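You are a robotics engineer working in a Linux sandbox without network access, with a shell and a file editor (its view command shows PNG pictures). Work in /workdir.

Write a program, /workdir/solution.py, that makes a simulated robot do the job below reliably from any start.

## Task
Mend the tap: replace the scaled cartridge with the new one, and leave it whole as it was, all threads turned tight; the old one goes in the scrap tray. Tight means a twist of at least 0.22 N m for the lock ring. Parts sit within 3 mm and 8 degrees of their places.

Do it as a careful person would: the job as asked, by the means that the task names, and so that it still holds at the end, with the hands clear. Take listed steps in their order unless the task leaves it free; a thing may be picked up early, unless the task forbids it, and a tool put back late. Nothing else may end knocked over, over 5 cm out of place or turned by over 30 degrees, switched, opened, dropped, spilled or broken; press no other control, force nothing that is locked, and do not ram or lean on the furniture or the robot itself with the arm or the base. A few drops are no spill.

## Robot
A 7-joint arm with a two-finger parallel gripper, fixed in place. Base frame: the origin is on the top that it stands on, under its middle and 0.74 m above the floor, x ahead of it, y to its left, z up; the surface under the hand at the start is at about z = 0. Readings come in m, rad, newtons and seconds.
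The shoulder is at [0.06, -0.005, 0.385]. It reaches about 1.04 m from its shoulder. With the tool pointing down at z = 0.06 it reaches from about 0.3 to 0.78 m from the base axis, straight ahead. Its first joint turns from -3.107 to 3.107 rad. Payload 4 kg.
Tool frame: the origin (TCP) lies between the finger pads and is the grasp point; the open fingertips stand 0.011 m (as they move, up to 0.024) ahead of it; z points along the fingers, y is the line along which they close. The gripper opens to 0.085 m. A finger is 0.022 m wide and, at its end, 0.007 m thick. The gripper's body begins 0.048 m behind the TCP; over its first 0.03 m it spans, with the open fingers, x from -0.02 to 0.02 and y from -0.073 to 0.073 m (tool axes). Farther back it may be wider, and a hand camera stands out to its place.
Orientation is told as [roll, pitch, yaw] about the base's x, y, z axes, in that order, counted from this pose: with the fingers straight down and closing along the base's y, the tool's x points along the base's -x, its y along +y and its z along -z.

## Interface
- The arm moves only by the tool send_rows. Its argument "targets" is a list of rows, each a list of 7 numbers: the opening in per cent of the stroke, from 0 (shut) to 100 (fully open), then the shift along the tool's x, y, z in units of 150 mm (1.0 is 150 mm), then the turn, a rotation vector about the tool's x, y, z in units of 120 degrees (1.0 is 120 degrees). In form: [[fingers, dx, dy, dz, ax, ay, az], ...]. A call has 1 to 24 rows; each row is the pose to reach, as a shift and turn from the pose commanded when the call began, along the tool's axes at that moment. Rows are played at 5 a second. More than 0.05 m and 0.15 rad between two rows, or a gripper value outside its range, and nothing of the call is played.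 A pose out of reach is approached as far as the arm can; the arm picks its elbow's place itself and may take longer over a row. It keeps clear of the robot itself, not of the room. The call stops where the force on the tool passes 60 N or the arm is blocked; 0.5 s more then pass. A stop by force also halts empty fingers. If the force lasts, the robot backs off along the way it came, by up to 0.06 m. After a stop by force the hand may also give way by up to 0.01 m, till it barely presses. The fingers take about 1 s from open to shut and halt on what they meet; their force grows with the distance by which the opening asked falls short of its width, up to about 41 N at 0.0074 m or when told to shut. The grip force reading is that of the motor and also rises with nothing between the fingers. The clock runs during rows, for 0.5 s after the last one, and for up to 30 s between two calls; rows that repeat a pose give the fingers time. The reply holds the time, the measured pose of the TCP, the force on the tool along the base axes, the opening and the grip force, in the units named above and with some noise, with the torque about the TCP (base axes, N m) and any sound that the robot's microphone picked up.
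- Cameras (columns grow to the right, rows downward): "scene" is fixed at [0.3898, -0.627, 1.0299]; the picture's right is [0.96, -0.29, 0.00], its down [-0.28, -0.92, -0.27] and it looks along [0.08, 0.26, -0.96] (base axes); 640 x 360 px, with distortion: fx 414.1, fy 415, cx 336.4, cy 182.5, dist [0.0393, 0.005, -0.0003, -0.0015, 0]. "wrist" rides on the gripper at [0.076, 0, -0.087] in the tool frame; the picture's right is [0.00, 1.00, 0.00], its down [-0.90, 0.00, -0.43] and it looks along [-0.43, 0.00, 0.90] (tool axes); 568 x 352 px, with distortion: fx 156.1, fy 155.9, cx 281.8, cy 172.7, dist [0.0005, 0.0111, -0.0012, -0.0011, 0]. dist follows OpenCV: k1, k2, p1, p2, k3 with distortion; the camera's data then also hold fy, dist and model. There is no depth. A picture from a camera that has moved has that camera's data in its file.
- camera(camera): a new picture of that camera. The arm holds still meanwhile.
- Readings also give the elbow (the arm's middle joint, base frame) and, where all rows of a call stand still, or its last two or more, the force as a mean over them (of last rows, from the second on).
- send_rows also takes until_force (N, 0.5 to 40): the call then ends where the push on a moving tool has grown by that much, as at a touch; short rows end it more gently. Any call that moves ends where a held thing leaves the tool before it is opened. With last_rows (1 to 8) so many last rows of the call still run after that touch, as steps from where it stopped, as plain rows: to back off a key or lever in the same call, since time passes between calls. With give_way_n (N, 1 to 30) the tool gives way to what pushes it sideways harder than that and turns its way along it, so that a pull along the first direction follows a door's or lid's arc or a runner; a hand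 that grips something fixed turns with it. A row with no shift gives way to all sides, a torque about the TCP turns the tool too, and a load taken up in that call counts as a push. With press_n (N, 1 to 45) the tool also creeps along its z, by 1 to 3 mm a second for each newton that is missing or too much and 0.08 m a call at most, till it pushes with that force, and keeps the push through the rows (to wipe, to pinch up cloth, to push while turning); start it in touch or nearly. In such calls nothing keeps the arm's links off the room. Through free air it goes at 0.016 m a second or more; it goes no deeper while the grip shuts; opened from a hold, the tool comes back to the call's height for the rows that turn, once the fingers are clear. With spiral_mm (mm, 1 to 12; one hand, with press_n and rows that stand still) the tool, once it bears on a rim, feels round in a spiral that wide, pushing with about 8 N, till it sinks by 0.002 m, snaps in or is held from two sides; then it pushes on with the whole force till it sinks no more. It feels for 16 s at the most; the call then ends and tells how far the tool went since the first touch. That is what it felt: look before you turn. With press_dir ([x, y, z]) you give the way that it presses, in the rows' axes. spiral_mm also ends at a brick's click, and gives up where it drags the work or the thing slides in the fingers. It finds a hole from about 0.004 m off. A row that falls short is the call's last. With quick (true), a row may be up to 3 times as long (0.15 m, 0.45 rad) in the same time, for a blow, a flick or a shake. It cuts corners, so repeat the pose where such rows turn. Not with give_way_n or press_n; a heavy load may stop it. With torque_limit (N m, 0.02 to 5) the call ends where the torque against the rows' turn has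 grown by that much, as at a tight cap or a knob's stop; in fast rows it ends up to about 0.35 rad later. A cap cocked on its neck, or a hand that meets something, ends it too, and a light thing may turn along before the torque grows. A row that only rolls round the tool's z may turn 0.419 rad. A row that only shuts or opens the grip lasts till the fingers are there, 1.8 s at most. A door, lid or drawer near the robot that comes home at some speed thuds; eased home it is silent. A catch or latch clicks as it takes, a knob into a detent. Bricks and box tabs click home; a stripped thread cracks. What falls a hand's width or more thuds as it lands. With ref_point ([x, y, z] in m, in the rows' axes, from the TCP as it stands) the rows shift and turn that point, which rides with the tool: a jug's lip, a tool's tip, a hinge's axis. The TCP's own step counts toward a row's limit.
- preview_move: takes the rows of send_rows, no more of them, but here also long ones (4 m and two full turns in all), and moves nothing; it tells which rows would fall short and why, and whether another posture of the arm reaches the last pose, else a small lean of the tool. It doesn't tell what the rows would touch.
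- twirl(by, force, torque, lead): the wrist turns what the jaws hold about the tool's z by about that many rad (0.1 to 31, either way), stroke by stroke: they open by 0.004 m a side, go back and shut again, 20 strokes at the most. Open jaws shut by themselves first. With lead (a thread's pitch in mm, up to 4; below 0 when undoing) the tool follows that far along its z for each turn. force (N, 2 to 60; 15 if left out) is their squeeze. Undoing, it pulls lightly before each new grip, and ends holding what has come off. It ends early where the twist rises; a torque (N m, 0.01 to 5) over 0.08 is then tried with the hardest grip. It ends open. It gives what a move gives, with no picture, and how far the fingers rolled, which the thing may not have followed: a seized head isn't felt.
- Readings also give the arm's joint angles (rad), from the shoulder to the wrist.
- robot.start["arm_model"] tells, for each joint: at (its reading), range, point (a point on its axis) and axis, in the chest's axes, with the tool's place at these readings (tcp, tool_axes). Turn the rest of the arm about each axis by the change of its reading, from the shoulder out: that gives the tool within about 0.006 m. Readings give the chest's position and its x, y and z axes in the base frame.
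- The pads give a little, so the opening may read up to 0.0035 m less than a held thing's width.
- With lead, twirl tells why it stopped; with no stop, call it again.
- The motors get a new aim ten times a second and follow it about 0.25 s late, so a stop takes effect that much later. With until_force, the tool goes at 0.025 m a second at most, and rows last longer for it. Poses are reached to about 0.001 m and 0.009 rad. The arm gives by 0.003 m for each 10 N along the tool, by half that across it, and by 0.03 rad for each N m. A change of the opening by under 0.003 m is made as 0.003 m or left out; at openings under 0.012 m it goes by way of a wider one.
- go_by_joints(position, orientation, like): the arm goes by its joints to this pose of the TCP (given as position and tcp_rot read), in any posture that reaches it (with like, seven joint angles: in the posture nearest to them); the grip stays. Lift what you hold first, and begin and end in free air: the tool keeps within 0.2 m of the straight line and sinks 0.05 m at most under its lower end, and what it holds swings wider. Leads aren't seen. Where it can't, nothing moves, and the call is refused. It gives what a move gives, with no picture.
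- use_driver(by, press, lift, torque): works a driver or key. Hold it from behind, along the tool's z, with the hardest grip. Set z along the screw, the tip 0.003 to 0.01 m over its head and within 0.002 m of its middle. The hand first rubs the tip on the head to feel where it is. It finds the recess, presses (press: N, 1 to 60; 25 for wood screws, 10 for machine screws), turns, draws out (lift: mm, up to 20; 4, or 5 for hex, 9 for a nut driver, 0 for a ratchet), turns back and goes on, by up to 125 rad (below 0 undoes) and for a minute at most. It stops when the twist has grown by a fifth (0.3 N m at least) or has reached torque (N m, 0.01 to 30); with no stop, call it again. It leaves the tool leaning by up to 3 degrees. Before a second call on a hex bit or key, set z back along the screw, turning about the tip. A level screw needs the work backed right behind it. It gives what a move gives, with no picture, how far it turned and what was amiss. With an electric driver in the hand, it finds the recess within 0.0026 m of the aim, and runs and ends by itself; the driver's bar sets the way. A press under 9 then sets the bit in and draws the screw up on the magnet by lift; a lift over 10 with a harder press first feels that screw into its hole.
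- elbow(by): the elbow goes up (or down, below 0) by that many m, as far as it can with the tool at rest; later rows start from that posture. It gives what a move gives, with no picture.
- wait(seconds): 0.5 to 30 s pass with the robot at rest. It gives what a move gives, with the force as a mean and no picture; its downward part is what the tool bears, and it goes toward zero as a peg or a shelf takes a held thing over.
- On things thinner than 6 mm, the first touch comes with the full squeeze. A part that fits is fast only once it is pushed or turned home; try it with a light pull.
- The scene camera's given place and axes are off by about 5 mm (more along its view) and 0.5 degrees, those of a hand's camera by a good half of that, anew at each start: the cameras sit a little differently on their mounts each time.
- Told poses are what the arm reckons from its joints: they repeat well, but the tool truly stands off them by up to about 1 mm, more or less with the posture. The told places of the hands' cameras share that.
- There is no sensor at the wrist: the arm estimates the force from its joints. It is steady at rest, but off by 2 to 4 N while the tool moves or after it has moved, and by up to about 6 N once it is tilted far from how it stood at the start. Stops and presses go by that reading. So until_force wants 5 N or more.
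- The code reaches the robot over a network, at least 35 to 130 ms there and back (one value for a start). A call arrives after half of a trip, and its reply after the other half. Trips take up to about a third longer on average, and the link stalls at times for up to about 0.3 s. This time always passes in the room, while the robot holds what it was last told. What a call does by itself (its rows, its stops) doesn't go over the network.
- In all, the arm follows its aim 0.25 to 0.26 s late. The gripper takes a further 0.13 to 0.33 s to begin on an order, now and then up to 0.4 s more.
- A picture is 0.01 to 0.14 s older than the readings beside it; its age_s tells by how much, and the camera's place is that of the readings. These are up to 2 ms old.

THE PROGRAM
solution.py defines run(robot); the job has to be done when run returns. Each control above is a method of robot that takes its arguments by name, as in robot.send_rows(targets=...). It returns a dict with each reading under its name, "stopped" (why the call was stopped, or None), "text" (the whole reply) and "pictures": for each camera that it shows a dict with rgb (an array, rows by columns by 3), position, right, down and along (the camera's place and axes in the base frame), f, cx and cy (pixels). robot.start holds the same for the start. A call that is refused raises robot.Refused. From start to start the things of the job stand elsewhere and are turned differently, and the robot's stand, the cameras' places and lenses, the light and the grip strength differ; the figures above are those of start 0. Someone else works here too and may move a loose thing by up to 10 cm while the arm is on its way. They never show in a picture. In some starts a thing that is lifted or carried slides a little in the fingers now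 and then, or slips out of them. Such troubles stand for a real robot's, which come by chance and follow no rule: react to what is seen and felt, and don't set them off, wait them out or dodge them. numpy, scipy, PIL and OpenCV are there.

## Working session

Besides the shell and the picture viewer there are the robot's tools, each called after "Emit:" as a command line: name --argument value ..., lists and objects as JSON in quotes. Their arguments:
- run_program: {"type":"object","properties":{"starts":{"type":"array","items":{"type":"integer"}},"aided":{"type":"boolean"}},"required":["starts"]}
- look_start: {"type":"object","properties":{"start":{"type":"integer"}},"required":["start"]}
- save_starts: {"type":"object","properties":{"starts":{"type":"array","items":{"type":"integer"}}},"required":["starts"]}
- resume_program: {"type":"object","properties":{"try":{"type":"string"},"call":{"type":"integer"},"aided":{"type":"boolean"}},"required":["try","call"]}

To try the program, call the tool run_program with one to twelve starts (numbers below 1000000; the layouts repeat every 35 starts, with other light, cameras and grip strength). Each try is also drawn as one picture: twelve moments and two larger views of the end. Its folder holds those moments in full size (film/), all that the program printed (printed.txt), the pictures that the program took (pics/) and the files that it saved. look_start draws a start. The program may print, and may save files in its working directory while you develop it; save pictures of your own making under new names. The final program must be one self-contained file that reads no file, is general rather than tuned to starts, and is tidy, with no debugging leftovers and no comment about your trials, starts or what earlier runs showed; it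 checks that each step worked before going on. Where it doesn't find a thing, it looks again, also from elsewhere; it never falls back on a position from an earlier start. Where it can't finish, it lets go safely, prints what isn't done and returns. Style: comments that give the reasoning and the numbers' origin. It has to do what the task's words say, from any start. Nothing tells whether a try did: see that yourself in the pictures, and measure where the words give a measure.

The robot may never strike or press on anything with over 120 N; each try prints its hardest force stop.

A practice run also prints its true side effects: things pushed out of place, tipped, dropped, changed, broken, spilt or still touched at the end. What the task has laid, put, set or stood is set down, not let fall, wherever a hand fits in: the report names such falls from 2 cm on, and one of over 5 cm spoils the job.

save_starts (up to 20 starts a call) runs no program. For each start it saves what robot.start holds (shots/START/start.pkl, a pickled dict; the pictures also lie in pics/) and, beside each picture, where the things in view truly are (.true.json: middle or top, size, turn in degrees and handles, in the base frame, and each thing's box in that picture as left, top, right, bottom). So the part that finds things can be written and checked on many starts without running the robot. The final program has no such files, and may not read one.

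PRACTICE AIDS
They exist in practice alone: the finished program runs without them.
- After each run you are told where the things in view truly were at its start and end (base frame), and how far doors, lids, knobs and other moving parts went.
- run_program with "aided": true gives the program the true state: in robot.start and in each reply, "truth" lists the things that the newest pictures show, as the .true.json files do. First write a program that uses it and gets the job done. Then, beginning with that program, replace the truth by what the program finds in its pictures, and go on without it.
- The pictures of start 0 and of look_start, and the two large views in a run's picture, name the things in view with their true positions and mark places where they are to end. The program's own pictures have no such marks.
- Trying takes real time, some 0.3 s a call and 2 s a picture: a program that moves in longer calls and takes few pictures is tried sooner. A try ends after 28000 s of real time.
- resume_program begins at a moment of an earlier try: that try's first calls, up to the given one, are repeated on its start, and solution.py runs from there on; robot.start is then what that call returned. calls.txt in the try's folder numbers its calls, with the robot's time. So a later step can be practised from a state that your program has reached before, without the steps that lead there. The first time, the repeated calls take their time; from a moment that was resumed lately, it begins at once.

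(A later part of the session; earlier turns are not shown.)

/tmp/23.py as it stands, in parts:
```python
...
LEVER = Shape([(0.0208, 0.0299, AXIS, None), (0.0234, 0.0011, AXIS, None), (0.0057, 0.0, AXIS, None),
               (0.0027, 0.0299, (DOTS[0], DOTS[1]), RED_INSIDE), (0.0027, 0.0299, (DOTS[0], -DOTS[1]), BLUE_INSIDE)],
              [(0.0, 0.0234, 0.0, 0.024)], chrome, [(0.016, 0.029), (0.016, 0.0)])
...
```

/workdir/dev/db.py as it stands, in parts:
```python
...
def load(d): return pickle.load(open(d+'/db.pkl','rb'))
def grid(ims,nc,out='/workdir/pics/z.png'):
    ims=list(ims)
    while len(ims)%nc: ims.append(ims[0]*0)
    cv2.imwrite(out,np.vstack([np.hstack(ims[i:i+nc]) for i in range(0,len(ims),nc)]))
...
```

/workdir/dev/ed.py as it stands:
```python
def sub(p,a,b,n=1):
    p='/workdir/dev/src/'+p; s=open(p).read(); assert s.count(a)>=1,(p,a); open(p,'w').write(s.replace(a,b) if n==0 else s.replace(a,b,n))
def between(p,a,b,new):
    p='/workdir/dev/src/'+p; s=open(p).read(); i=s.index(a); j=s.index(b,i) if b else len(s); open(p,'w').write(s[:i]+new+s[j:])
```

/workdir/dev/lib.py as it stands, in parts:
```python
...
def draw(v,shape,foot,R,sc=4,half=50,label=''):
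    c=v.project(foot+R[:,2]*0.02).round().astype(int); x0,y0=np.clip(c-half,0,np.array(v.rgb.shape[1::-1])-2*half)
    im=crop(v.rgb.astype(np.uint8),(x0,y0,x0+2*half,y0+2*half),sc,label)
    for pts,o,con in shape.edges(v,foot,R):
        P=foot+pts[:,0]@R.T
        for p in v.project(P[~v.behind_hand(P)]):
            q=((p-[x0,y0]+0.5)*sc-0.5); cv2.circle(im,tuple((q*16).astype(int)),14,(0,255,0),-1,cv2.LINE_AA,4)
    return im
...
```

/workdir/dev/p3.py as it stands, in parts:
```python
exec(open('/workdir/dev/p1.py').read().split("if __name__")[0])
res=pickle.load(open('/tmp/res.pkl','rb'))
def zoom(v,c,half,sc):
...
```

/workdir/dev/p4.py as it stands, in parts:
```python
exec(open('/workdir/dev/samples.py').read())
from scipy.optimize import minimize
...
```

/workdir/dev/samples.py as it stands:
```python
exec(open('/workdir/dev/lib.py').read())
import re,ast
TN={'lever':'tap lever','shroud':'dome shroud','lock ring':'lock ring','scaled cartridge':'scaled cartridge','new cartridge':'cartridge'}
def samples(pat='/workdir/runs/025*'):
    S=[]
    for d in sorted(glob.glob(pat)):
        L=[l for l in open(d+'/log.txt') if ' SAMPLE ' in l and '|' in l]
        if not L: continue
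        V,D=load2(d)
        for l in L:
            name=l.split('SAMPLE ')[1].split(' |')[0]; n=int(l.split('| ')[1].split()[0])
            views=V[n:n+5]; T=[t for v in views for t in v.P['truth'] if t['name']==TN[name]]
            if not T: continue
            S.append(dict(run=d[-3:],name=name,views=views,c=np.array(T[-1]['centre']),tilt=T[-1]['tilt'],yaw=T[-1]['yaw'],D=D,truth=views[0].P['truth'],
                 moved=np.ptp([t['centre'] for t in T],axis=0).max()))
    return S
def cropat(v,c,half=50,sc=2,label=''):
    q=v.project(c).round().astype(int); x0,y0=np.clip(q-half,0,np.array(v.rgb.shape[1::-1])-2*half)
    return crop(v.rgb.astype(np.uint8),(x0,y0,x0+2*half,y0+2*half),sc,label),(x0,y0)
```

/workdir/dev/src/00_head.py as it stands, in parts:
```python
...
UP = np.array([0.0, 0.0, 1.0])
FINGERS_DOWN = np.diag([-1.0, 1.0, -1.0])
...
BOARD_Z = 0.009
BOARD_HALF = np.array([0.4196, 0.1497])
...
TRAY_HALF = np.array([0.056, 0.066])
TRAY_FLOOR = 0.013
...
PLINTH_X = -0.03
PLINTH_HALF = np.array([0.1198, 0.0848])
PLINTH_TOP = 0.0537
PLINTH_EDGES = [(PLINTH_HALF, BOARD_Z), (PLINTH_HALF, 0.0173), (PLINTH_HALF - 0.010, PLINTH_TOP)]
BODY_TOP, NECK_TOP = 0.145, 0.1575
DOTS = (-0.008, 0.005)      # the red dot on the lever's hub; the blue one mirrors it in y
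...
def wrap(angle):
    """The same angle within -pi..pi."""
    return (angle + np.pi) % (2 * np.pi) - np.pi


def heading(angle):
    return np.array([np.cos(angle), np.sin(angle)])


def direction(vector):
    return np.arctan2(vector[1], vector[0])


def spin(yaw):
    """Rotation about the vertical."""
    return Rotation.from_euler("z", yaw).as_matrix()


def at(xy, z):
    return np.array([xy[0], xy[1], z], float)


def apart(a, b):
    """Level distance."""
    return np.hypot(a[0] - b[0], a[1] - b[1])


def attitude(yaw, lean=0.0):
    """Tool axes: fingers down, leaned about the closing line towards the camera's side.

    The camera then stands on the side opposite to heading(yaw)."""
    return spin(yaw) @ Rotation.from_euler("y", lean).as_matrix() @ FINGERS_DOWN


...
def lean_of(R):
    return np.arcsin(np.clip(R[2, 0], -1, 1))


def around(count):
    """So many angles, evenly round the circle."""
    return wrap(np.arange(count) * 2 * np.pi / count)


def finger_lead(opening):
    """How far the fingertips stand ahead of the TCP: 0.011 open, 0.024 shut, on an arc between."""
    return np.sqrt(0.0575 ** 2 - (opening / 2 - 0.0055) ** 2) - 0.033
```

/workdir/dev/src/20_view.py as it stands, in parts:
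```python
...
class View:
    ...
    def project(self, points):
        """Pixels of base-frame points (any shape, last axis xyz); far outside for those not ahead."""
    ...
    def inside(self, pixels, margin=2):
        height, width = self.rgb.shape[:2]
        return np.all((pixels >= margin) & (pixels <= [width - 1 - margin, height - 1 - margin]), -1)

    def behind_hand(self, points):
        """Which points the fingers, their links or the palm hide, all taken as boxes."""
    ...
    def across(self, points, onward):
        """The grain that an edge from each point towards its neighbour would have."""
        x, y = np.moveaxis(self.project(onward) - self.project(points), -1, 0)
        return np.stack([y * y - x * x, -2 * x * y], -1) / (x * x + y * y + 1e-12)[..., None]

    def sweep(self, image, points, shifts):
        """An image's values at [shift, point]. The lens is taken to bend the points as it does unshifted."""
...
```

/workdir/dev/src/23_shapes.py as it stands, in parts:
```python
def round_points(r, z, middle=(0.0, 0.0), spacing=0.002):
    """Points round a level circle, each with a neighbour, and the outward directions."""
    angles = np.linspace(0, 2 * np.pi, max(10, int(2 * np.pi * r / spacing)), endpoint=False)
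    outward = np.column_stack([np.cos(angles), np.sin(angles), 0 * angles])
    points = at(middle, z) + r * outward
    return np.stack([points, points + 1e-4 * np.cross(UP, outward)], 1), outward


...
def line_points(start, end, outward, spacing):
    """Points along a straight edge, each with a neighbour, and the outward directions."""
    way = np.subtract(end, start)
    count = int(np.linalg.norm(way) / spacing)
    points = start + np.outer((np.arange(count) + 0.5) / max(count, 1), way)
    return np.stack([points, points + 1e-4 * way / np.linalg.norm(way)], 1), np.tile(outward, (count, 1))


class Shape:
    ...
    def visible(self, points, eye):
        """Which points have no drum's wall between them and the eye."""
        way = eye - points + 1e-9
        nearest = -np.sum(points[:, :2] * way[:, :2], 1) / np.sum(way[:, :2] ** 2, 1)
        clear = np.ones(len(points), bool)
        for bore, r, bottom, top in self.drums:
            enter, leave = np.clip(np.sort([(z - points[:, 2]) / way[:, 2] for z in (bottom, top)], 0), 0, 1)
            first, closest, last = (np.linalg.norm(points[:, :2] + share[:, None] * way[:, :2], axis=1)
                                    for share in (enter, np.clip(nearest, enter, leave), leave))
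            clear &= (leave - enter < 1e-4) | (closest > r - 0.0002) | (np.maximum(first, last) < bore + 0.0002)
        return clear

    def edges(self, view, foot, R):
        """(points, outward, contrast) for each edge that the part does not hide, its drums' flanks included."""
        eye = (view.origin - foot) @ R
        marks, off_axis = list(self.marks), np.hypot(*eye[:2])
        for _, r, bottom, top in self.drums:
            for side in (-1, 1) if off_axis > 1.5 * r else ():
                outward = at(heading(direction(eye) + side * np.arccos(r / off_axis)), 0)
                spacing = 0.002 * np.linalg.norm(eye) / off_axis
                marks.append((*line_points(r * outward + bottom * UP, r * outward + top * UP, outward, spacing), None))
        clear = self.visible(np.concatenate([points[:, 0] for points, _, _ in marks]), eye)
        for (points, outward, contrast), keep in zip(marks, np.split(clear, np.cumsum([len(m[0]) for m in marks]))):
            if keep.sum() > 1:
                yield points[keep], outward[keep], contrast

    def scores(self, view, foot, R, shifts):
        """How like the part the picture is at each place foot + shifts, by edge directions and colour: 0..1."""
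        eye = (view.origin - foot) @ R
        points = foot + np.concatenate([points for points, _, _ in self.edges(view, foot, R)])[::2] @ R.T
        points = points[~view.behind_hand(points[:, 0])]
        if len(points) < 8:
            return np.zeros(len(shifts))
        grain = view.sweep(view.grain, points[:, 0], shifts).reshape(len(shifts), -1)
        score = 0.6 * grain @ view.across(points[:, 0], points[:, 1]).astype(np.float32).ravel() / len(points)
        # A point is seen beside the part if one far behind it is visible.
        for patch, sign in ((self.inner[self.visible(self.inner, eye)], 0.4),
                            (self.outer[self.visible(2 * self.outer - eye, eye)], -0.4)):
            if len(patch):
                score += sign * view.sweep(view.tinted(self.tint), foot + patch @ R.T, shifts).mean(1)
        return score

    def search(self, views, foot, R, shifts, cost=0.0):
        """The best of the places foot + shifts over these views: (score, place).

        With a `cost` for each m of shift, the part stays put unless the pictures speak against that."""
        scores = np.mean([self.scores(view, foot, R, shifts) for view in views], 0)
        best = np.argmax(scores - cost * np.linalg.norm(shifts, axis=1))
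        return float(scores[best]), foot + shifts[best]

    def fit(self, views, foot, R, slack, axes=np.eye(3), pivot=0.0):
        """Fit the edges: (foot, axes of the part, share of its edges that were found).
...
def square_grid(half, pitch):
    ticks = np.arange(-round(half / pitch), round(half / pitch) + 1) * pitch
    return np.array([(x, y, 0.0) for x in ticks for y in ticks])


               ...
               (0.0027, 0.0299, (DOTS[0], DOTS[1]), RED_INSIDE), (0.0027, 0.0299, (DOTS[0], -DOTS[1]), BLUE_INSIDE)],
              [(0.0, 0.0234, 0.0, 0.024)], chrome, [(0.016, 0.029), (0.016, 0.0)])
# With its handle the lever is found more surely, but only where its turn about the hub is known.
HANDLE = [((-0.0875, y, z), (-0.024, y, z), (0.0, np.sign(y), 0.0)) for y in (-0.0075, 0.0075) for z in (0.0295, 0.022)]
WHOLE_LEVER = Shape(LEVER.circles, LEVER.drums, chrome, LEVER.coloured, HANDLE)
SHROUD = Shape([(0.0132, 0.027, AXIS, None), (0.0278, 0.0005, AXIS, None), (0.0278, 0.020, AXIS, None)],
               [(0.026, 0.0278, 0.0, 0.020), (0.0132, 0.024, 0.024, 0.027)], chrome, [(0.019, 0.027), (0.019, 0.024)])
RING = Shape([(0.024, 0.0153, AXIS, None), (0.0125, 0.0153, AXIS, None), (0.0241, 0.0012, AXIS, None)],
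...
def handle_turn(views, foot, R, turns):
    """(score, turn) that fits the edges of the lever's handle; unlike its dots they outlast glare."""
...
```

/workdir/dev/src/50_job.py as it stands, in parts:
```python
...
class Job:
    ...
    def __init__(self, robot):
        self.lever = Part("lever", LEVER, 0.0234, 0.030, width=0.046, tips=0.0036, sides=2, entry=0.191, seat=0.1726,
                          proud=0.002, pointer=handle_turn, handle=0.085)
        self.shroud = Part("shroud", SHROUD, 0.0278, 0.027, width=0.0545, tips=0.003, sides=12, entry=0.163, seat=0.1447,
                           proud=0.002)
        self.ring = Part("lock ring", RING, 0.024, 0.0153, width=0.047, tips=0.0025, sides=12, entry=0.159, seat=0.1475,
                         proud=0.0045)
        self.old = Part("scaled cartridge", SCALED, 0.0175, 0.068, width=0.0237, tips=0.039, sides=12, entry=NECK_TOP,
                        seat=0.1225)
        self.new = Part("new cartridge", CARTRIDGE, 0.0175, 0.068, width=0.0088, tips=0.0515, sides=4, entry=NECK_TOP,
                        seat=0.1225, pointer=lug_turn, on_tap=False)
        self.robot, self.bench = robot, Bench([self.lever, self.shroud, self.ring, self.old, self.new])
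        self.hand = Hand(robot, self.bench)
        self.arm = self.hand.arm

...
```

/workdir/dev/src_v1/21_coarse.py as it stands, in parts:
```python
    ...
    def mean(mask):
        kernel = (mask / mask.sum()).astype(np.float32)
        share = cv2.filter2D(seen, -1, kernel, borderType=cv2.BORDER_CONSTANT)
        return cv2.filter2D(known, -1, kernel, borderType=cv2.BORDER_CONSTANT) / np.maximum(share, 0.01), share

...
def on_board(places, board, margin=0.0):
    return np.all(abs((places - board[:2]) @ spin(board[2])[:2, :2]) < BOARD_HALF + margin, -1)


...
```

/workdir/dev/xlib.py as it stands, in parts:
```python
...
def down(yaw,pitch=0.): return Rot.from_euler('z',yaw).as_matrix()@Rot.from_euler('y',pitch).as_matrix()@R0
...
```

```bash
cd /workdir && cut -c6-420 runs/026*/log.txt
```

```text
-0.55 0.36 -2.4 every row is in reach
T -0.55 0.36  ok- ok+ ok+ ok+ ok+ ok+ ok+ ok+ ok-
T -0.55 0.44  ok+ ok+ ok+ ok+ ok+ ok+ ok+ ok+ ok+
T -0.55 0.52  ok+ ok+ ok+ ok+ ok+ ok+ ok+ ok+ ok+
-0.55 0.6 -0.6 would fall short: row 12, 13, 15 (row 12: joint 6 at its end (1 is at the shoulder); short by 0.009 m and 0.052 rad; no clear posture reaches the last pose from here; it does with the tool turned by [-0.087, -0.227, -0.105] rad about the base axes)
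T -0.55 0.6  ok+ ok+ ok+ XX- XX- XX- ok+ ok+ ok+
-0.55 0.68 0 would fall short: row 8, 9, 10, 11, 12, 13, 14, 15 (row 8: joint 6 at its end (1 is at the shoulder); short by 0.007 m and 0.017 rad; no clear posture reaches the last pose from here)
T -0.55 0.68  ok+ ok+ XX- XX- XX- XX- XX- ok+ ok+
T -0.55 0.76  ok+ XX- XX- XX- XX- XX- XX- XX- ok+
T 0.6 0.36  ok+ ok+ ok+ ok- XX- ok- ok+ ok+ ok+
T 0.6 0.44  ok+ ok+ ok+ ok+ ok- ok+ ok+ ok+ ok+
T 0.6 0.52  ok+ ok+ ok+ ok+ ok+ ok+ ok+ ok+ ok+
T 0.6 0.6  XX- ok+ ok+ ok+ ok+ ok+ ok+ ok+ XX-
T 0.6 0.68  XX- XX- ok+ ok+ ok+ ok+ ok+ XX- XX-
T 0.6 0.76  XX- XX- ok- ok+ ok+ ok+ ok- XX- XX-
0.9 0.36 -0.6 would fall short: row 11, 12, 13, 14, 15 (row 11: joint 4 at its end (1 is at the shoulder); short by 0.016 m and 0.087 rad; another posture of the arm reaches the last pose)
T 0.9 0.36  ok+ ok+ ok+ XX- XX- XX- ok+ ok+ ok+
T 0.9 0.44  ok+ ok+ ok+ ok- XX- ok- ok+ ok+ ok+
T 0.9 0.52  ok- ok+ ok+ ok+ ok- ok+ ok+ ok+ ok-
T 0.9 0.6  XX- ok- ok+ ok+ ok+ ok+ ok+ ok- XX-
0.9 0.68 -2.4 would fall short: row 10, 11, 12, 13, 14, 15 (row 10: the arm is stretched; short by 0.005 m and 0.052 rad; no clear posture reaches the last pose from here)
T 0.9 0.68  XX- XX- ok+ ok+ ok+ ok+ ok+ XX- XX-
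T 0.9 0.76  XX- XX- ok- ok+ ok+ ok+ ok- XX- XX-
T 1.25 0.36  ok+ ok+ ok+ XX- XX- XX- ok+ ok+ ok+
T 1.25 0.44  XX- ok+ ok+ ok- XX- ok- ok+ ok+ XX-
T 1.25 0.52  XX- ok+ ok+ ok+ ok- ok+ ok+ ok+ XX-
T 1.25 0.6  XX- XX- ok+ ok+ ok+ ok+ ok+ XX- XX-
T 1.25 0.68  XX- XX- ok+ ok+ ok+ ok+ ok+ XX- XX-
T 1.25 0.76  XX- XX- XX- ok+ ok+ ok+ XX- XX- XX-
END cpu 1
```

```bash
cd /workdir && python3 - <<'E'
exec(open('dev/ed.py').read())
sub('23_shapes.py','[(0.0, 0.0234, 0.0, 0.024)], chrome','[(0.0, 0.0234, 0.0, 0.026), (0.0, 0.0208, 0.026, 0.0299)], chrome')
between('23_shapes.py','        points = points[~view.behind_hand(points[:, 0])]','        # A point is seen beside','''        points = points[view.inside(view.project(points[:, 0])) & ~view.behind_hand(points[:, 0])]
        if len(points) < 8:
            return np.zeros(len(shifts))
        # An edge that runs away from the camera counts for less, as it shows shorter.
        way = points[:, 0] - view.origin
        length = np.linalg.norm(np.cross(points[:, 1] - points[:, 0], way), axis=1) / np.linalg.norm(way, axis=1)
        wanted = view.across(points[:, 0], points[:, 1]) * length[:, None] / length.sum()
        grain = view.sweep(view.grain, points[:, 0], shifts)
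        score = 0.6 * grain.reshape(len(shifts), -1) @ wanted.astype(np.float32).ravel()
''')
sub('23_shapes.py','''                spacing = 0.002 * np.linalg.norm(eye) / off_axis
                marks.append((*line_points(r * outward + bottom * UP, r * outward + top * UP, outward, spacing), None))
''','''                marks.append((*line_points(r * outward + bottom * UP, r * outward + top * UP, outward, 0.002), None))
''')
open('dev/src/30_bench.py','w').write('''

def block(origin, axes, rounding, bottom, top, half=(0.0, 0.0)):
    """A solid: a rectangle of these half sizes, widened all round by `rounding`, between two heights on its z."""
    return np.r_[origin, np.ravel(axes), half, rounding, bottom, top]


def gaps(points, blocks):
    """How far each point lies outside each block, as [..., block]; below 0 inside it."""
    def outside(a, b):
        return np.hypot(np.maximum(a, 0), np.maximum(b, 0)) + np.minimum(np.maximum(a, b), 0)

    origins, axes = blocks[:, :3], blocks[:, 3:12].reshape(-1, 3, 3)
    x, y, z = (points @ axes[..., i].T - np.sum(origins * axes[..., i], 1) for i in range(3))
    length, width, rounding, bottom, top = blocks[:, 12:].T
    return outside(outside(abs(x) - length, abs(y) - width) - rounding, np.maximum(bottom - z, z - top))


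def room(p, R, balls, blocks):
    """The gap to each block from these balls (x, y, z in the tool's axes, radius), with the tool in this pose."""
    return np.min(gaps(p + balls[:, :3] @ R.T, blocks) - balls[:, 3:], 0)


def hand_balls(opening, hold=None):
    """The hand and its load as balls, from the gripper's told sizes and a 9 cm wide camera."""
    inner, tip = opening / 2, finger_lead(opening)
    balls = [(0, 0, z, 0.047) for z in np.arange(-0.118, -0.33, -0.04)]
    balls += [(0.072, y, -0.103, 0.027) for y in (-0.025, 0, 0.025)] + [(0.055, 0, -0.14, 0.04)]
    for side in (-1, 1):
        balls += [(x, side * (inner + 0.004), tip - back, 0.004) for x in (-0.0075, 0, 0.0075) for back in (0.003, 0.013, 0.023)]
        balls += [(0, side * (inner + 0.012), tip - 0.037, 0.014), (0, side * (inner + 0.019), tip - 0.056, 0.02),
                  (0, side * 0.052, -0.067, 0.023), (0, side * 0.018, -0.069, 0.023)]
    if hold:
        balls += [(*point, 0.0) for point in hold.foot + hold.part.hull @ hold.axes.T]
    return np.array(balls, float)


@dataclass(eq=False)
class Part:
    """One of the tap's parts. Heights on the tap are those of its foot."""
    name: str
    shape: Shape
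    radius: float
    height: float
    width: float                # the opening that reads when it is gripped
    tips: float                 # how far over its foot the fingertips grip it
    sides: int                  # in how many directions it can be gripped
    entry: float                # from here down it is a close fit on the tap
    seat: float                 # here it is home
    proud: float = 0.0          # by this much it rests higher till it is snapped or screwed home
    pointer: object = None      # finds its yaw, unless it is round
    handle: float = 0.0         # length of its handle along -x
    foot: np.ndarray = None
    yaw: float = 0.0
    on_tap: bool = True

    @property
    def wide(self):
        """An opening that passes it with 12 mm to spare on each side."""
        return 2 * self.radius + 0.024

    @property
    def rests(self):
        """Whether it lies on the tap as deep as it goes by its own weight, or deeper."""
        return self.on_tap and self.foot[2] < self.seat + self.proud + 0.003

    @cached_property
    def hull(self):
        """Points on its outermost edges, in its own axes."""
        rims = [round_points(r, z, spacing=0.012)[0][:, 0] for _, r, *ends in self.shape.drums for z in ends]
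        return np.concatenate(rims + [line_points(*line, 0.015)[0][:, 0] for line in HANDLE if self.handle])

    def blocks(self, foot, axes):
        """Its solids in this pose."""
        blocks = [block(foot, axes, *drum[1:]) for drum in self.shape.drums]
        if self.handle:
            blocks.append(block(foot - self.handle / 2 * axes[:, 0], axes, 0.0, 0.022, self.height, (self.handle / 2, 0.0075)))
        return blocks

    def grasp(self, foot, R):
        """The TCP for a grip with these tool axes: the pads meet the part's axis 8 mm from their tips,
        and the lower corner of a leaning finger, 11 mm off its middle, is at the height `tips`."""
        lean = abs(lean_of(R))
        pads = foot + UP * (self.tips + 0.011 * np.sin(lean) + 0.008 * np.cos(lean))
        return pads - (finger_lead(self.width) - 0.008) * R[:, 2]


@dataclass
class Hold:
    """A part in the fingers: its foot and its axes in the tool's, and the opening that reads."""
    part: Part
    foot: np.ndarray
    axes: np.ndarray
    width: float

    def pose(self, foot, yaw):
        """The tool's pose that has the part upright at this place and yaw."""
        R = spin(yaw) @ self.axes.T
        return foot - R @ self.foot, R


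class Bench:
    """What stands where; the board, the tap and the tray as (x, y, yaw)."""

    def __init__(self, parts):
        self.parts = parts
        self.board = self.tap = self.tray = None

    def spot(self, along, across):
        return self.board[:2] + spin(self.board[2])[:2, :2] @ [along, across]

    def blocks(self, but=None):
        """All that is solid, but for one part."""
        middle, level = at(self.board, 0), spin(self.board[2])
        axis, R = at(self.tap, 0), spin(self.tap[2])
        blocks = [block(middle, level, 0, -1, 0, (2, 2)), block(middle, level, 0, -1, BOARD_Z, BOARD_HALF),
                  block(axis, R, 0.025, 0, BODY_TOP), block(axis, R, 0.0206, 0, NECK_TOP)]
        blocks += [block(axis + PLINTH_X * R[:, 0], R, 0, 0, top, half) for half, top in PLINTH_EDGES[1:]]
        # The spout rises from the column at 17 degrees, and its end turns down.
        blocks += [block(axis + R @ [-0.025, 0, 0.099], R @ tipped(-1.27), 0.011, 0, 0.12),
                   block(axis - 0.137 * R[:, 0], R, 0.012, 0.1, 0.142)]
        # The leaflet, 0.265 high, leans away from 0.19 off the board's middle line on either side.
        for side in (spin(np.pi / 2), spin(-np.pi / 2)):
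            leaning = level @ side @ tipped(0.29)
            blocks.append(block(middle + 0.19 * (level @ side)[:, 0] + 0.1 * leaning[:, 0], leaning, 0, -0.1, 0.28, (0.1, 1)))
        if self.tray is not None:
            for side in range(4):
                wall = spin(self.tray[2] + side * np.pi / 2)
                blocks.append(block(at(self.tray, 0) + (TRAY_HALF[side % 2] - 0.003) * wall[:, 0], wall, 0.003, 0, 0.037,
                                    (0, TRAY_HALF[1 - side % 2])))
        for part in self.parts:
            if part is not but and part.foot is not None:
                blocks += part.blocks(part.foot, spin(part.yaw))
        return np.array(blocks)

    def ground(self, places):
        """The height of what a loose part would stand on at these places."""
        tap = (places[..., :2] - self.tap[:2]) @ spin(self.tap[2])[:2, :2] - [PLINTH_X, 0]
        z = np.where(on_board(places[..., :2], self.board), BOARD_Z, 0.0)
        z = np.where(np.all(abs(tap) < PLINTH_HALF - 0.01, -1), PLINTH_TOP, z)
        if self.tray is not None:
            z = np.where(np.linalg.norm(places[..., :2] - self.tray[:2], axis=-1) < TRAY_HALF[0], TRAY_FLOOR, z)
        return z

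    def tap_top(self):
        return max([NECK_TOP] + [part.foot[2] + part.height for part in self.parts
                                 if part.on_tap and part.foot is not None])
''')
sub('00_head.py','def at(xy, z):','''def tipped(angle):
    """Rotation about y, which tips z towards x."""
    return Rotation.from_euler("y", angle).as_matrix()


def at(xy, z):''')
sub('00_head.py','spin(yaw) @ Rotation.from_euler("y", lean).as_matrix() @ FINGERS_DOWN','spin(yaw) @ tipped(lean) @ FINGERS_DOWN')
open('dev/src/35_lie.py','w').write('''

def tilts(step):
    """Axes for a part's z pointing every way, about `step` apart."""
    return [spin(towards) @ tipped(tilt) for tilt in np.linspace(0, np.pi, round(np.pi / step) + 1)
            for towards in around(max(1, round(2 * np.pi * np.sin(tilt) / step)))]


def box_grid(half, pitch):
    return np.concatenate([square_grid(half, pitch) + z * UP for z in np.unique(square_grid(half, pitch)[:, 0])])


def how_it_lies(part, views, near, half, blocks):
    """The pose that suits the views best, with the part's middle within `half` of a place: (score, foot, axes).

    The part must touch something and sink into nothing, which also keeps the tap itself from passing for it."""
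    def sunk(feet, axes, hull):
        return gaps(feet[..., None, :] + hull @ axes.T, blocks).min((-2, -1)) < -0.005

    def polish(shape, foot, axes, turns):
        for size in (0.12, 0.06):
            tries = [axes @ Rotation.from_rotvec(size * np.array(turn)).as_matrix() for turn in turns]
            found = [(*shape.search(views, foot + (axes - R) @ middle, R, box_grid(0.025 * size, 0.0125 * size)), R) for R in tries]
            _, foot, axes = max(found, key=lambda pose: pose[0])
        foot, axes, _ = shape.fit(views, foot, axes, [0.002] * 3 + [0.06, 0.06, 0.06 if shape.lines else 1e-4], axes, middle[2])
        return shape.search(views, foot, axes, np.zeros((1, 3)))[0], foot, axes

    middle, shifts = part.height / 2 * UP, box_grid(half, 0.004)
    clear = gaps(near + shifts, blocks).min(1)
    shifts = shifts[(clear > -0.006) & (clear < np.hypot(part.radius, middle[2]) + 0.005)]
    rough, body = [], part.hull[np.hypot(*part.hull[:, :2].T) < 1.01 * part.radius]
    for axes in tilts(0.3):
        scores = np.mean([part.shape.scores(view, near - axes @ middle, axes, shifts) for view in views], 0)
        top = np.argsort(-scores)[:40]
        feet = near - axes @ middle + shifts[top]
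        rough += [(scores[top[i]], feet[i], axes) for i in np.flatnonzero(~sunk(feet, axes, body))[:1]]
    poses = []
    for _, foot, axes in sorted(rough, key=lambda pose: -pose[0])[:10]:
        score, foot, axes = polish(part.shape, foot, axes, [(0, 0, 0)] + [(*heading(angle), 0) for angle in around(6)])
        if part.handle:
            turns = np.array([turn for turn in around(180) if not sunk(foot, axes @ spin(turn), part.hull)] or [0.0])
            axes = axes @ spin(handle_turn(views, foot, axes, turns)[1])
            score, foot, axes = polish(WHOLE_LEVER, foot, axes, np.r_[np.zeros((1, 3)), np.eye(3), -np.eye(3)])
        if not sunk(foot, axes, part.hull):
            poses.append((score, foot, axes))
    _DBG[:] = poses  #D
    return max(poses, key=lambda pose: pose[0], default=(0.0, near, np.eye(3)))
_DBG = []  #D
''')
E
cat > dev/p1.py <<'E'
exec(open('/workdir/dev/samples.py').read())
import time
from multiprocessing import Pool
src=open('/workdir/dev/src/50_job.py').read()
def mkparts():
    class self: pass
    import textwrap
    exec(textwrap.dedent(src[src.index('        self.lever = Part('):src.index('        self.robot, self.bench =')]),globals(),{'self':self})
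    return [self.lever,self.shroud,self.ring,self.old,self.new]
def bench_of(s):
    P=mkparts(); b=Bench(P); b.tap,b.board,b.tray=s['D']['tap'],s['D']['board'],s['D']['tray']
    k=[p.name for p in P].index(s['name'])
    for p in P[k+1:4]: p.foot,p.yaw=at(b.tap,p.seat),b.tap[2]
    return b,P[k]
S=samples('/workdir/runs/02[57]*')
def one(i):
    s=S[i]; t0=time.time(); b,part=bench_of(s); views=s['views'][1:5]
    c=s['c']+np.random.default_rng(i).normal(0,.004,3); half=.02
    if s['c'][2]>.13: c,half=at(b.tap,.18),.036
    elif part.handle: half=.044
    sc,f,R=how_it_lies(part,views,c,half,b.blocks(part)); h=part.height
    mid=f+R@([-.032,0,h/2] if part.handle else [0,0,h/2])
    other=[x[0] for x in _DBG if np.linalg.norm(x[1]-f)>.008 or x[2][:,2]@R[:,2]<.95]
    e=np.degrees(np.arccos(R[2,2]))-s['tilt']; err=(mid-s['c'])*1000
    bad=abs(e)>6 or abs(err).max()>3.5
    txt=f"{s['name'][:5]} {i} tilt {s['tilt']} e{e:.0f} {abs(err).max():.0f}mm s {sc:.2f}/{max(other+[0]):.2f} t{time.time()-t0:.0f}{' BAD' if bad else ''}"
    return txt,f,R
if __name__=='__main__':
    I=[i for i,s in enumerate(S) if len(sys.argv)<2 or s['name'][:5] in sys.argv[1:] or str(i) in sys.argv[1:]]
    with Pool(2) as p: res=p.map(one,I,1)
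    print(' | '.join(sorted(r[0] for r in res)))
    pickle.dump(dict(zip(I,res)),open('/tmp/res.pkl','wb'))
E
OMP_NUM_THREADS=1 OPENBLAS_NUM_THREADS=1 python3 dev/p1.py
```

```text
lever 0 tilt 71 e35 69mm s 0.31/0.30 t12 BAD | lever 1 tilt 180 e-1 0mm s 0.67/0.00 t12 | lever 10 tilt 139 e-23 51mm s 0.47/0.44 t14 BAD | lever 12 tilt 161 e3 1mm s 0.56/0.53 t12 | lever 17 tilt 81 e18 52mm s 0.34/0.31 t12 BAD | lever 23 tilt 0 e161 51mm s 0.45/0.00 t12 BAD | lever 26 tilt 34 e93 60mm s 0.43/0.36 t12 BAD | lever 31 tilt 38 e119 7mm s 0.35/0.26 t12 BAD | lever 4 tilt 88 e33 29mm s 0.37/0.28 t13 BAD | lever 8 tilt 16 e137 57mm s 0.41/0.00 t11 BAD | lock  14 tilt 180 e-5 3mm s 0.81/0.76 t5 | lock  20 tilt 0 e2 0mm s 0.73/0.67 t4 | lock  28 tilt 15 e1 1mm s 0.71/0.66 t4 | lock  3 tilt 22 e1 0mm s 0.79/0.75 t7 | lock  33 tilt 24 e1 1mm s 0.82/0.73 t7 | lock  6 tilt 24 e0 1mm s 0.75/0.65 t7 | new c 11 tilt 84 e-5 2mm s 0.73/0.56 t8 | new c 16 tilt 90 e1 2mm s 0.74/0.61 t8 | new c 18 tilt 90 e2 1mm s 0.77/0.54 t8 | new c 22 tilt 90 e-3 2mm s 0.72/0.52 t7 | new c 25 tilt 90 e-1 1mm s 0.64/0.49 t8 | new c 30 tilt 86 e-3 1mm s 0.71/0.55 t8 | new c 34 tilt 90 e-1 1mm s 0.79/0.56 t8 | new c 7 tilt 110 e-2 2mm s 0.73/0.48 t7 | new c 9 tilt 56 e-2 2mm s 0.79/0.61 t8 | scale 15 tilt 24 e57 15mm s 0.37/0.00 t10 BAD | scale 21 tilt 0 e81 10mm s 0.41/0.00 t10 BAD | scale 24 tilt 3 e76 12mm s 0.42/0.00 t9 BAD | scale 29 tilt 111 e-2 1mm s 0.52/0.49 t7 | shrou 13 tilt 109 e-88 10mm s 0.42/0.40 t5 BAD | shrou 19 tilt 180 e-1 2mm s 0.71/0.62 t5 | shrou 2 tilt 180 e-1 1mm s 0.72/0.66 t5 | shrou 27 tilt 180 e-0 1mm s 0.68/0.62 t4 | shrou 32 tilt 180 e-1 1mm s 0.48/0.45 t5 | shrou 5 tilt 0 e1 1mm s 0.74/0.61 t4
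```

```bash
cd /workdir && python3 - <<'E'
exec(open('dev/ed.py').read())
sub('23_shapes.py','chrome, [(0.016, 0.029), (0.016, 0.0)])','chrome, [(0.016, 0.0299), (0.016, 0.0)])')
between('30_bench.py','def block(','def room(','''def drum(origin, axes, bore, r, bottom, top):
    """A round solid or tube, between two heights on its z."""
    return np.r_[origin, np.ravel(axes), 0, 0, bore or -1, r, bottom, top]


def box(origin, axes, half, bottom, top):
    return np.r_[origin, np.ravel(axes), half, -9, 0, bottom, top]


def gaps(points, blocks):
    """How far each point lies outside each of these drums and boxes, as [..., block]; below 0 inside it."""
    def outside(a, b):
        return np.hypot(np.maximum(a, 0), np.maximum(b, 0)) + np.minimum(np.maximum(a, b), 0)

    origins, axes = blocks[:, :3], blocks[:, 3:12].reshape(-1, 3, 3)
    x, y, z = (points @ axes[..., i].T - np.sum(origins * axes[..., i], 1) for i in range(3))
    length, width, bore, r, bottom, top = blocks[:, 12:].T
    off = outside(abs(x) - length, abs(y) - width)
    return outside(np.maximum(off - r, bore - off), np.maximum(bottom - z, z - top))


''')
between('30_bench.py','        blocks = [block(foot, axes, *drum','    def grasp','''        blocks = [drum(foot, axes, *sizes) for sizes in self.shape.drums]
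        if self.handle:
            blocks.append(box(foot - self.handle / 2 * axes[:, 0], axes, (self.handle / 2, 0.0075), 0.022, self.height))
        return blocks

''')
between('30_bench.py','        blocks = [block(middle, level','        for part in self.parts:\n            if part is not but','''        blocks = [box(middle, level, (2, 2), -1, 0), box(middle, level, BOARD_HALF, -1, BOARD_Z)]
        blocks += [box(axis + PLINTH_X * R[:, 0], R, half, 0, top) for half, top in PLINTH_EDGES[1:]]
        blocks += [drum(axis, R, 0, 0.025, 0, BORE_FLOOR), drum(axis, R, 0.0178, 0.025, 0, BODY_TOP),
                   drum(axis, R, 0.0178, 0.0206, 0, NECK_TOP)]
        # The spout rises from the column at 17 degrees, and its end turns down.
        blocks += [drum(axis + R @ [-0.025, 0, 0.099], R @ tipped(-1.27), 0, 0.011, 0, 0.12),
                   drum(axis - 0.137 * R[:, 0], R, 0, 0.012, 0.1, 0.142)]
        # The leaflet, 0.265 high, leans away from 0.19 off the board's middle line, on one side or the other.
        for side in (level @ spin(np.pi / 2), level @ spin(-np.pi / 2)):
            blocks.append(box(middle + 0.295 * side[:, 0], side @ tipped(0.29), (0.1, 1), -0.1, 0.25))
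        if self.tray is not None:
            for side in range(4):
                wall = spin(self.tray[2] + side * np.pi / 2)
                blocks.append(box(at(self.tray, 0) + (TRAY_HALF[side % 2] - 0.003) * wall[:, 0], wall,
                                  (0.003, TRAY_HALF[1 - side % 2]), 0, 0.037))
''')
sub('00_head.py','BODY_TOP, NECK_TOP = 0.145, 0.1575','BORE_FLOOR, BODY_TOP, NECK_TOP = 0.1225, 0.145, 0.1575')
sub('35_lie.py','(clear > -0.006)','(clear > -0.004)')
E
OMP_NUM_THREADS=1 OPENBLAS_NUM_THREADS=1 python3 dev/p1.py lever scale 13
```

```text
lever 0 tilt 71 e35 69mm s 0.31/0.27 t13 BAD | lever 1 tilt 180 e-1 0mm s 0.67/0.49 t12 | lever 10 tilt 139 e-23 51mm s 0.47/0.44 t13 BAD | lever 12 tilt 161 e3 1mm s 0.56/0.53 t12 | lever 17 tilt 81 e30 75mm s 0.35/0.34 t12 BAD | lever 23 tilt 0 e2 1mm s 0.71/0.45 t12 | lever 26 tilt 34 e-2 3mm s 0.51/0.43 t13 | lever 31 tilt 38 e1 1mm s 0.46/0.35 t13 | lever 4 tilt 88 e33 29mm s 0.37/0.28 t13 BAD | lever 8 tilt 16 e137 57mm s 0.41/0.36 t11 BAD | scale 15 tilt 24 e1 1mm s 0.67/0.57 t8 | scale 21 tilt 0 e2 2mm s 0.61/0.54 t9 | scale 24 tilt 3 e114 24mm s 0.52/0.51 t9 BAD | scale 29 tilt 111 e-2 1mm s 0.52/0.49 t7 | shrou 13 tilt 109 e-88 10mm s 0.42/0.40 t5 BAD
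```

```bash
cd /workdir && cat > dev/p2.py <<'E'
exec(open('/workdir/dev/p1.py').read().split("if __name__")[0])
def near_truth(i):
    s=S[i]; views=s['views'][1:5]; H=[]; b,part=bench_of(s); sh=WHOLE_LEVER if part.handle else part.shape; h=part.height
    off=np.array([-.032 if part.handle else 0,0,h/2])
    for a in around(24):
        for bb in around(36) if part.handle else [0]:
            R=spin(a)@tipped(np.radians(s['tilt']))@spin(bb)
            if part.handle and abs(R[2,0])<.9 and abs(wrap(direction(R[:,0])-np.radians(s['yaw'])))>0.3: continue
            if part.handle and abs(R[2,0])>=.9 and R[2,0]<0: continue
            H.append((*sh.search(views,s['c']-R@off,R,box_grid(.004,.002)),R))
    H.sort(key=lambda x:-x[0]); out=[]
    for sc,f,R in H[:6]:
        for _ in range(2): f,R,share=sh.fit(views,f,R,[.003]*3+[.1]*3,R,h/2)
        out.append((sh.search(views,f,R,np.zeros((1,3)))[0],part.shape.search(views,f,R,np.zeros((1,3)))[0],share,f,R))
    o=max(out,key=lambda x:x[0]); f,R=o[3:]; B=b.blocks(part); g=gaps(f+part.hull@R.T,B).min(0)
    print(i,np.round(o[:3],2),'err',(f+R@off-s['c'])*1000,'tilt',round(np.degrees(np.arccos(R[2,2]))),'mid gap',gaps(f+R[:,2]*h/2,B).min().round(3),'hull',g.min().round(4),g.argmin())
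    return sh,f,R
if __name__=='__main__':
  ims=[]; T={}
  for i in map(int,sys.argv[1:]):
    sh,f,R=near_truth(i); T[i]=(f,R)
    ims+=[draw(v,sh,f,R,1.6,70,str(i)) for v in S[i]['views'][1:4]]
  grid(ims,6); pickle.dump(T,open('/tmp/true.pkl','wb'))
E
python3 dev/p2.py 0 17 4 10 8 13 24
```

```text
0 [0.16 0.18 0.74] err [ 0.861  1.288 -0.071] tilt 71 mid gap 0.014 hull 0.0001 16
17 [0.28 0.31 0.36] err [-1.243  0.424  2.149] tilt 80 mid gap 0.015 hull -0.0036 21
4 [0.25 0.12 0.33] err [-4.491  4.032  0.176] tilt 88 mid gap 0.038 hull -0.0093 3
10 [0.42 0.46 0.58] err [-1.911 -0.402  0.503] tilt 137 mid gap 0.027 hull -0.0014 7
8 [0.53 0.53 0.68] err [-0.396  1.36   0.682] tilt 15 mid gap 0.021 hull -0.0172 9
13 [0.48 0.48 0.66] err [ 0.307 -0.134  0.536] tilt 109 mid gap 0.022 hull 0.0001 1
24 [0.58 0.58 0.68] err [-0.038  2.044 -1.648] tilt 5 mid gap 0.017 hull -0.0014 5
```

View /workdir/pics/z.png

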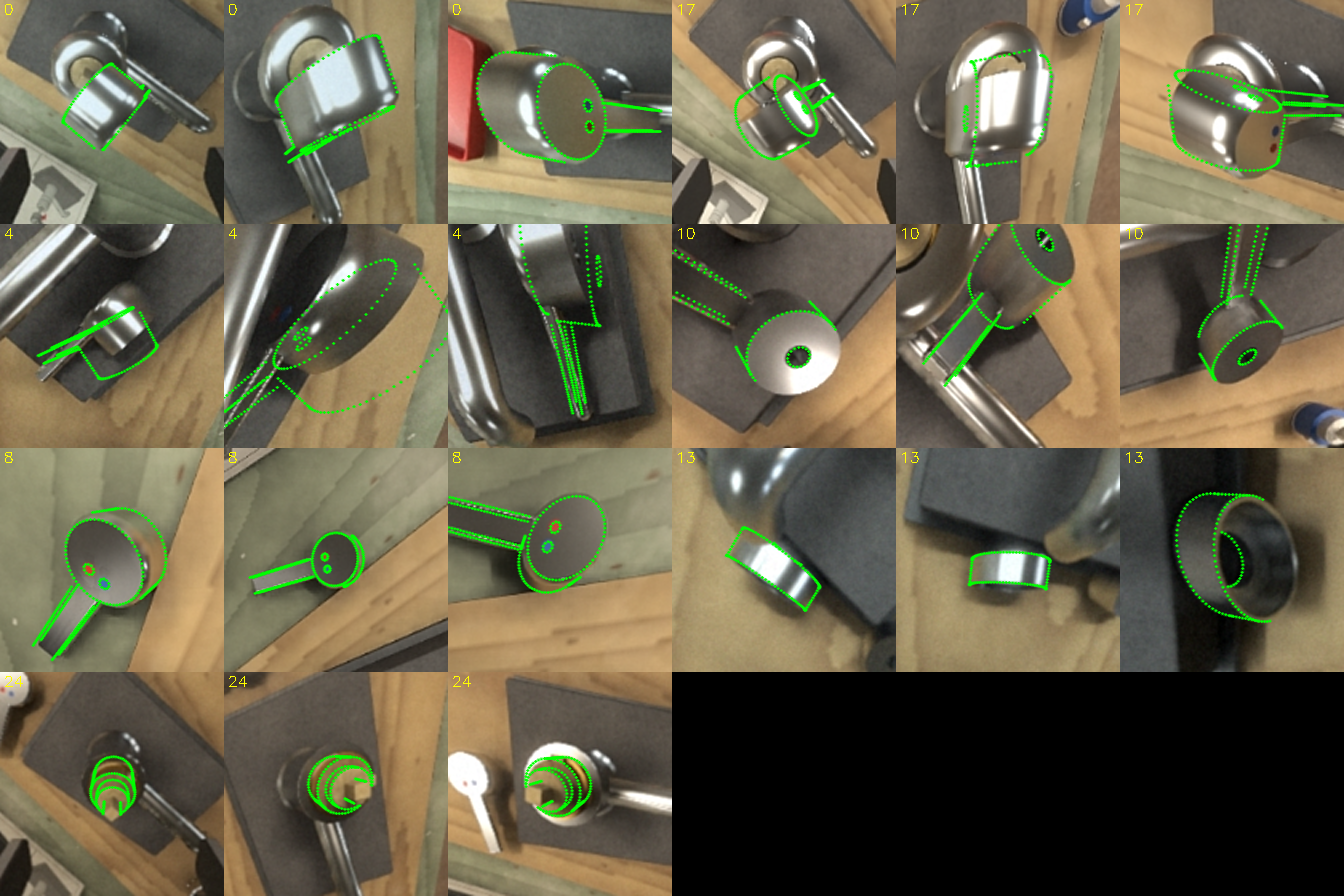

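```bash
cd /workdir && python3 - <<'E'
exec(open('dev/ed.py').read())
sub('23_shapes.py','''for z in (bottom, top)], 0), 0, 1)''','''for z in (bottom + 0.0013, top)], 0), 0, 1)''')
sub('23_shapes.py','''"""Which points have no drum's wall between them and the eye."""''','''"""Which points have no drum's wall between them and the eye; a foot's edge shows up to 1.3 mm high."""''')
sub('23_shapes.py','(0.0132, 0.024, 0.024, 0.027)], chrome, [(0.019, 0.027), (0.019, 0.024)])','(0.0132, 0.024, 0.024, 0.027)], chrome, [(0.019, 0.027), (0.019, 0.025)])')
sub('23_shapes.py','def scores(self, view, foot, R, shifts):','def scores(self, view, foot, R, shifts, colour=0.4):')
sub('23_shapes.py','score = 0.6 * grain','score = (1 - colour) * grain')
sub('23_shapes.py','eye)], 0.4),','eye)], colour),')
sub('23_shapes.py','eye)], -0.4)):\n            if len(patch):','eye)], -colour)):\n            if colour and len(patch):')
sub('23_shapes.py','def search(self, views, foot, R, shifts, cost=0.0):','def search(self, views, foot, R, shifts, colour=0.4, cost=0.0):')
sub('23_shapes.py','self.scores(view, foot, R, shifts) for','self.scores(view, foot, R, shifts, colour) for')
between('30_bench.py','        # The leaflet, 0.265','        if self.tray is not None:\n            for side','')
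sub('30_bench.py','''        return np.array(blocks)

    def ground''','''        if leaflet:     # 0.265 high, it leans away from the board's middle line from 0.19 on, on the robot's side
            side = level @ spin(np.copysign(np.pi / 2, -middle @ level[:, 1]))
            blocks.append(box(middle + 0.295 * side[:, 0], side @ tipped(0.29), (0.1, 0.45), -0.1, 0.25))
        return np.array(blocks)

    def ground''')
sub('30_bench.py','def blocks(self, but=None):','def blocks(self, but=None, leaflet=True):')
sub('35_lie.py','box_grid(0.025 * size, 0.0125 * size)), R)','box_grid(0.025 * size, 0.0125 * size), colour), R)')
sub('35_lie.py','''        foot, axes, _ = shape.fit(''','''        foot, axes, share = shape.fit(''')
sub('35_lie.py','return shape.search(views, foot, axes, np.zeros((1, 3)))[0], foot, axes','return (shape.search(views, foot, axes, np.zeros((1, 3)), colour)[0] + share) / 2, foot, axes')
sub('35_lie.py','axes, shifts) for view','axes, shifts, colour) for view')
sub('35_lie.py','    middle, shifts = part','''    colour = 0.0 if part.shape.tint is chrome else 0.3      # chrome mirrors whatever lies beside it
    middle, shifts = part''')
E
sed -i 's/b.blocks(part)/b.blocks(part,False)/' dev/p1.py dev/p2.py
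python3 - <<'E'
import pickle,numpy as np
L=pickle.load(open('/workdir/dev/layouts.pkl','rb'))
k=list(L)[0] if isinstance(L,dict) else 0
print(type(L),len(L),str(L[k])[:600])
E
OMP_NUM_THREADS=1 OPENBLAS_NUM_THREADS=1 python3 dev/p1.py
```

```text
<class 'dict'> 18 (array([ 0.417     , -0.372     ,  0.03490659]), array([ 0.353     , -0.366     ,  0.26179939]), array([ 0.652     , -0.35      ,  3.00196631]), array([ 0.612     , -0.478     ,  1.81514242]))
lever 0 tilt 71 e0 1mm s 0.62/0.43 t11 | lever 1 tilt 180 e-1 0mm s 0.69/0.44 t10 | lever 10 tilt 139 e-1 2mm s 0.61/0.39 t12 | lever 12 tilt 161 e4 1mm s 0.68/0.42 t10 | lever 17 tilt 81 e90 18mm s 0.46/0.38 t11 BAD | lever 23 tilt 0 e3 1mm s 0.61/0.00 t11 | lever 26 tilt 34 e-2 3mm s 0.50/0.33 t11 | lever 31 tilt 38 e1 1mm s 0.67/0.47 t11 | lever 4 tilt 88 e6 42mm s 0.40/0.36 t12 BAD | lever 8 tilt 16 e-1 1mm s 0.66/0.53 t10 | lock  14 tilt 180 e-3 0mm s 0.77/0.66 t5 | lock  20 tilt 0 e2 0mm s 0.79/0.71 t4 | lock  28 tilt 15 e1 1mm s 0.80/0.70 t4 | lock  3 tilt 22 e1 0mm s 0.81/0.73 t7 | lock  33 tilt 24 e1 1mm s 0.83/0.65 t7 | lock  6 tilt 24 e0 1mm s 0.78/0.68 t7 | new c 11 tilt 84 e-4 2mm s 0.67/0.51 t7 | new c 16 tilt 90 e-0 2mm s 0.66/0.44 t8 | new c 18 tilt 90 e0 1mm s 0.70/0.48 t8 | new c 22 tilt 90 e-2 2mm s 0.73/0.46 t8 | new c 25 tilt 90 e1 2mm s 0.59/0.41 t8 | new c 30 tilt 86 e-3 1mm s 0.62/0.48 t8 | new c 34 tilt 90 e-1 2mm s 0.67/0.43 t7 | new c 7 tilt 110 e-1 2mm s 0.69/0.39 t8 | new c 9 tilt 56 e-2 2mm s 0.77/0.43 t8 | scale 15 tilt 24 e1 1mm s 0.67/0.59 t9 | scale 21 tilt 0 e2 2mm s 0.66/0.54 t10 | scale 24 tilt 3 e2 2mm s 0.64/0.50 t9 | scale 29 tilt 111 e-2 1mm s 0.61/0.47 t7 | shrou 13 tilt 109 e-4 1mm s 0.58/0.51 t4 | shrou 19 tilt 180 e-1 0mm s 0.61/0.48 t4 | shrou 2 tilt 180 e-1 1mm s 0.68/0.55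 t4 | shrou 27 tilt 180 e-0 1mm s 0.63/0.50 t4 | shrou 32 tilt 180 e-4 2mm s 0.59/0.54 t4 | shrou 5 tilt 0 e2 1mm s 0.66/0.44 t4
```

```bash
cd /workdir && cat > dev/p5.py <<'E'
exec(open('/workdir/dev/p2.py').read().split("if __name__=='__main__':\n  ims")[0])
ims=[]
for i in map(int,sys.argv[1:]):
    s=S[i]; b,part=bench_of(s); views=s['views'][1:5]; B=b.blocks(part,False)
    c=s['c']+np.random.default_rng(i).normal(0,.004,3); half=.044
    if s['c'][2]>.13: c,half=at(b.tap,.18),.036
    sc,f,R=how_it_lies(part,views,c,half,B)
    print([(round(float(x[0]),2),round(np.degrees(np.arccos(x[2][2,2]))),(x[1]+x[2]@[-.032,0,.015]-s['c']).round(3).tolist()) for x in _DBG])
    ims+=[draw(v,WHOLE_LEVER,f,R,2,70,str(i)) for v in views]
    # best pose with the true tilt
    H=[]
    hub=np.array({17:[0.117,-0.536,0.196],4:[0.114,-0.535,0.08]}[i])
    for a in around(36):
        R=spin(a)@tipped(np.radians(s['tilt'])); H.append((*LEVER.search(views,hub-R[:,2]*.015,R,box_grid(.006,.002),0),R))
    H.sort(key=lambda x:-x[0]); print([(round(h[0],2),round(np.degrees(direction(h[2][:,2])))) for h in H[:6]])
    _,f,R=H[0]; f,R,sh=LEVER.fit(views,f,R,[.003]*3+[.1,.1,1e-4],R,.015); hs,t=handle_turn(views,f,R,around(180)); R=R@spin(t)
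    f,R,sh2=WHOLE_LEVER.fit(views,f,R,[.003]*3+[.1]*3,R,.015)
    print('true',sh,hs,sh2,WHOLE_LEVER.search(views,f,R,np.zeros((1,3)),0)[0],f+R@[-.032,0,.015]-s['c'],f+R[:,2]*.015-c,gaps(f+part.hull@R.T,B).min(),gaps(f+R[:,2]*.015,B).min())
    ims+=[draw(v,WHOLE_LEVER,f,R,2,70,str(i)) for v in views]
grid(ims,4)
E
python3 dev/p5.py 17 4
```

```text
[(0.46, 171, [-0.01, -0.003, -0.018]), (0.38, 31, [-0.013, -0.001, -0.007]), (0.45, 167, [-0.01, -0.003, -0.02]), (0.31, 80, [0.055, -0.026, 0.026]), (0.36, 101, [0.008, 0.008, -0.005]), (0.35, 89, [0.008, 0.002, -0.01])]
[(0.46, 130), (0.35, 40), (0.34, -140), (0.33, -130), (0.32, -150), (0.32, 30)]
true 0.7147707979626485 0.18826609919894122 0.6705202312138728 0.43306297063827515 [ 0.001 -0.     0.   ] [-0.004  0.022  0.016] -0.0007055312996578078 0.017607562519243836
[(0.36, 89, [0.021, -0.003, 0.042]), (0.3, 107, [0.035, -0.028, 0.033]), (0.26, 102, [0.022, 0.046, 0.015]), (0.29, 82, [0.031, -0.007, 0.01]), (0.4, 94, [0.01, 0.042, -0.004]), (0.33, 102, [-0.007, -0.018, 0.019])]
[(0.37, 10), (0.36, -170), (0.33, -160), (0.31, 20), (0.26, 90), (0.26, -180)]
true 0.33264462809917356 0.4241575629735487 0.4237644584647739 0.4122372269630432 [ 0.003 -0.006 -0.009] [ 0.01  -0.032  0.001] -0.018034887685971147 0.029151056772398334
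```

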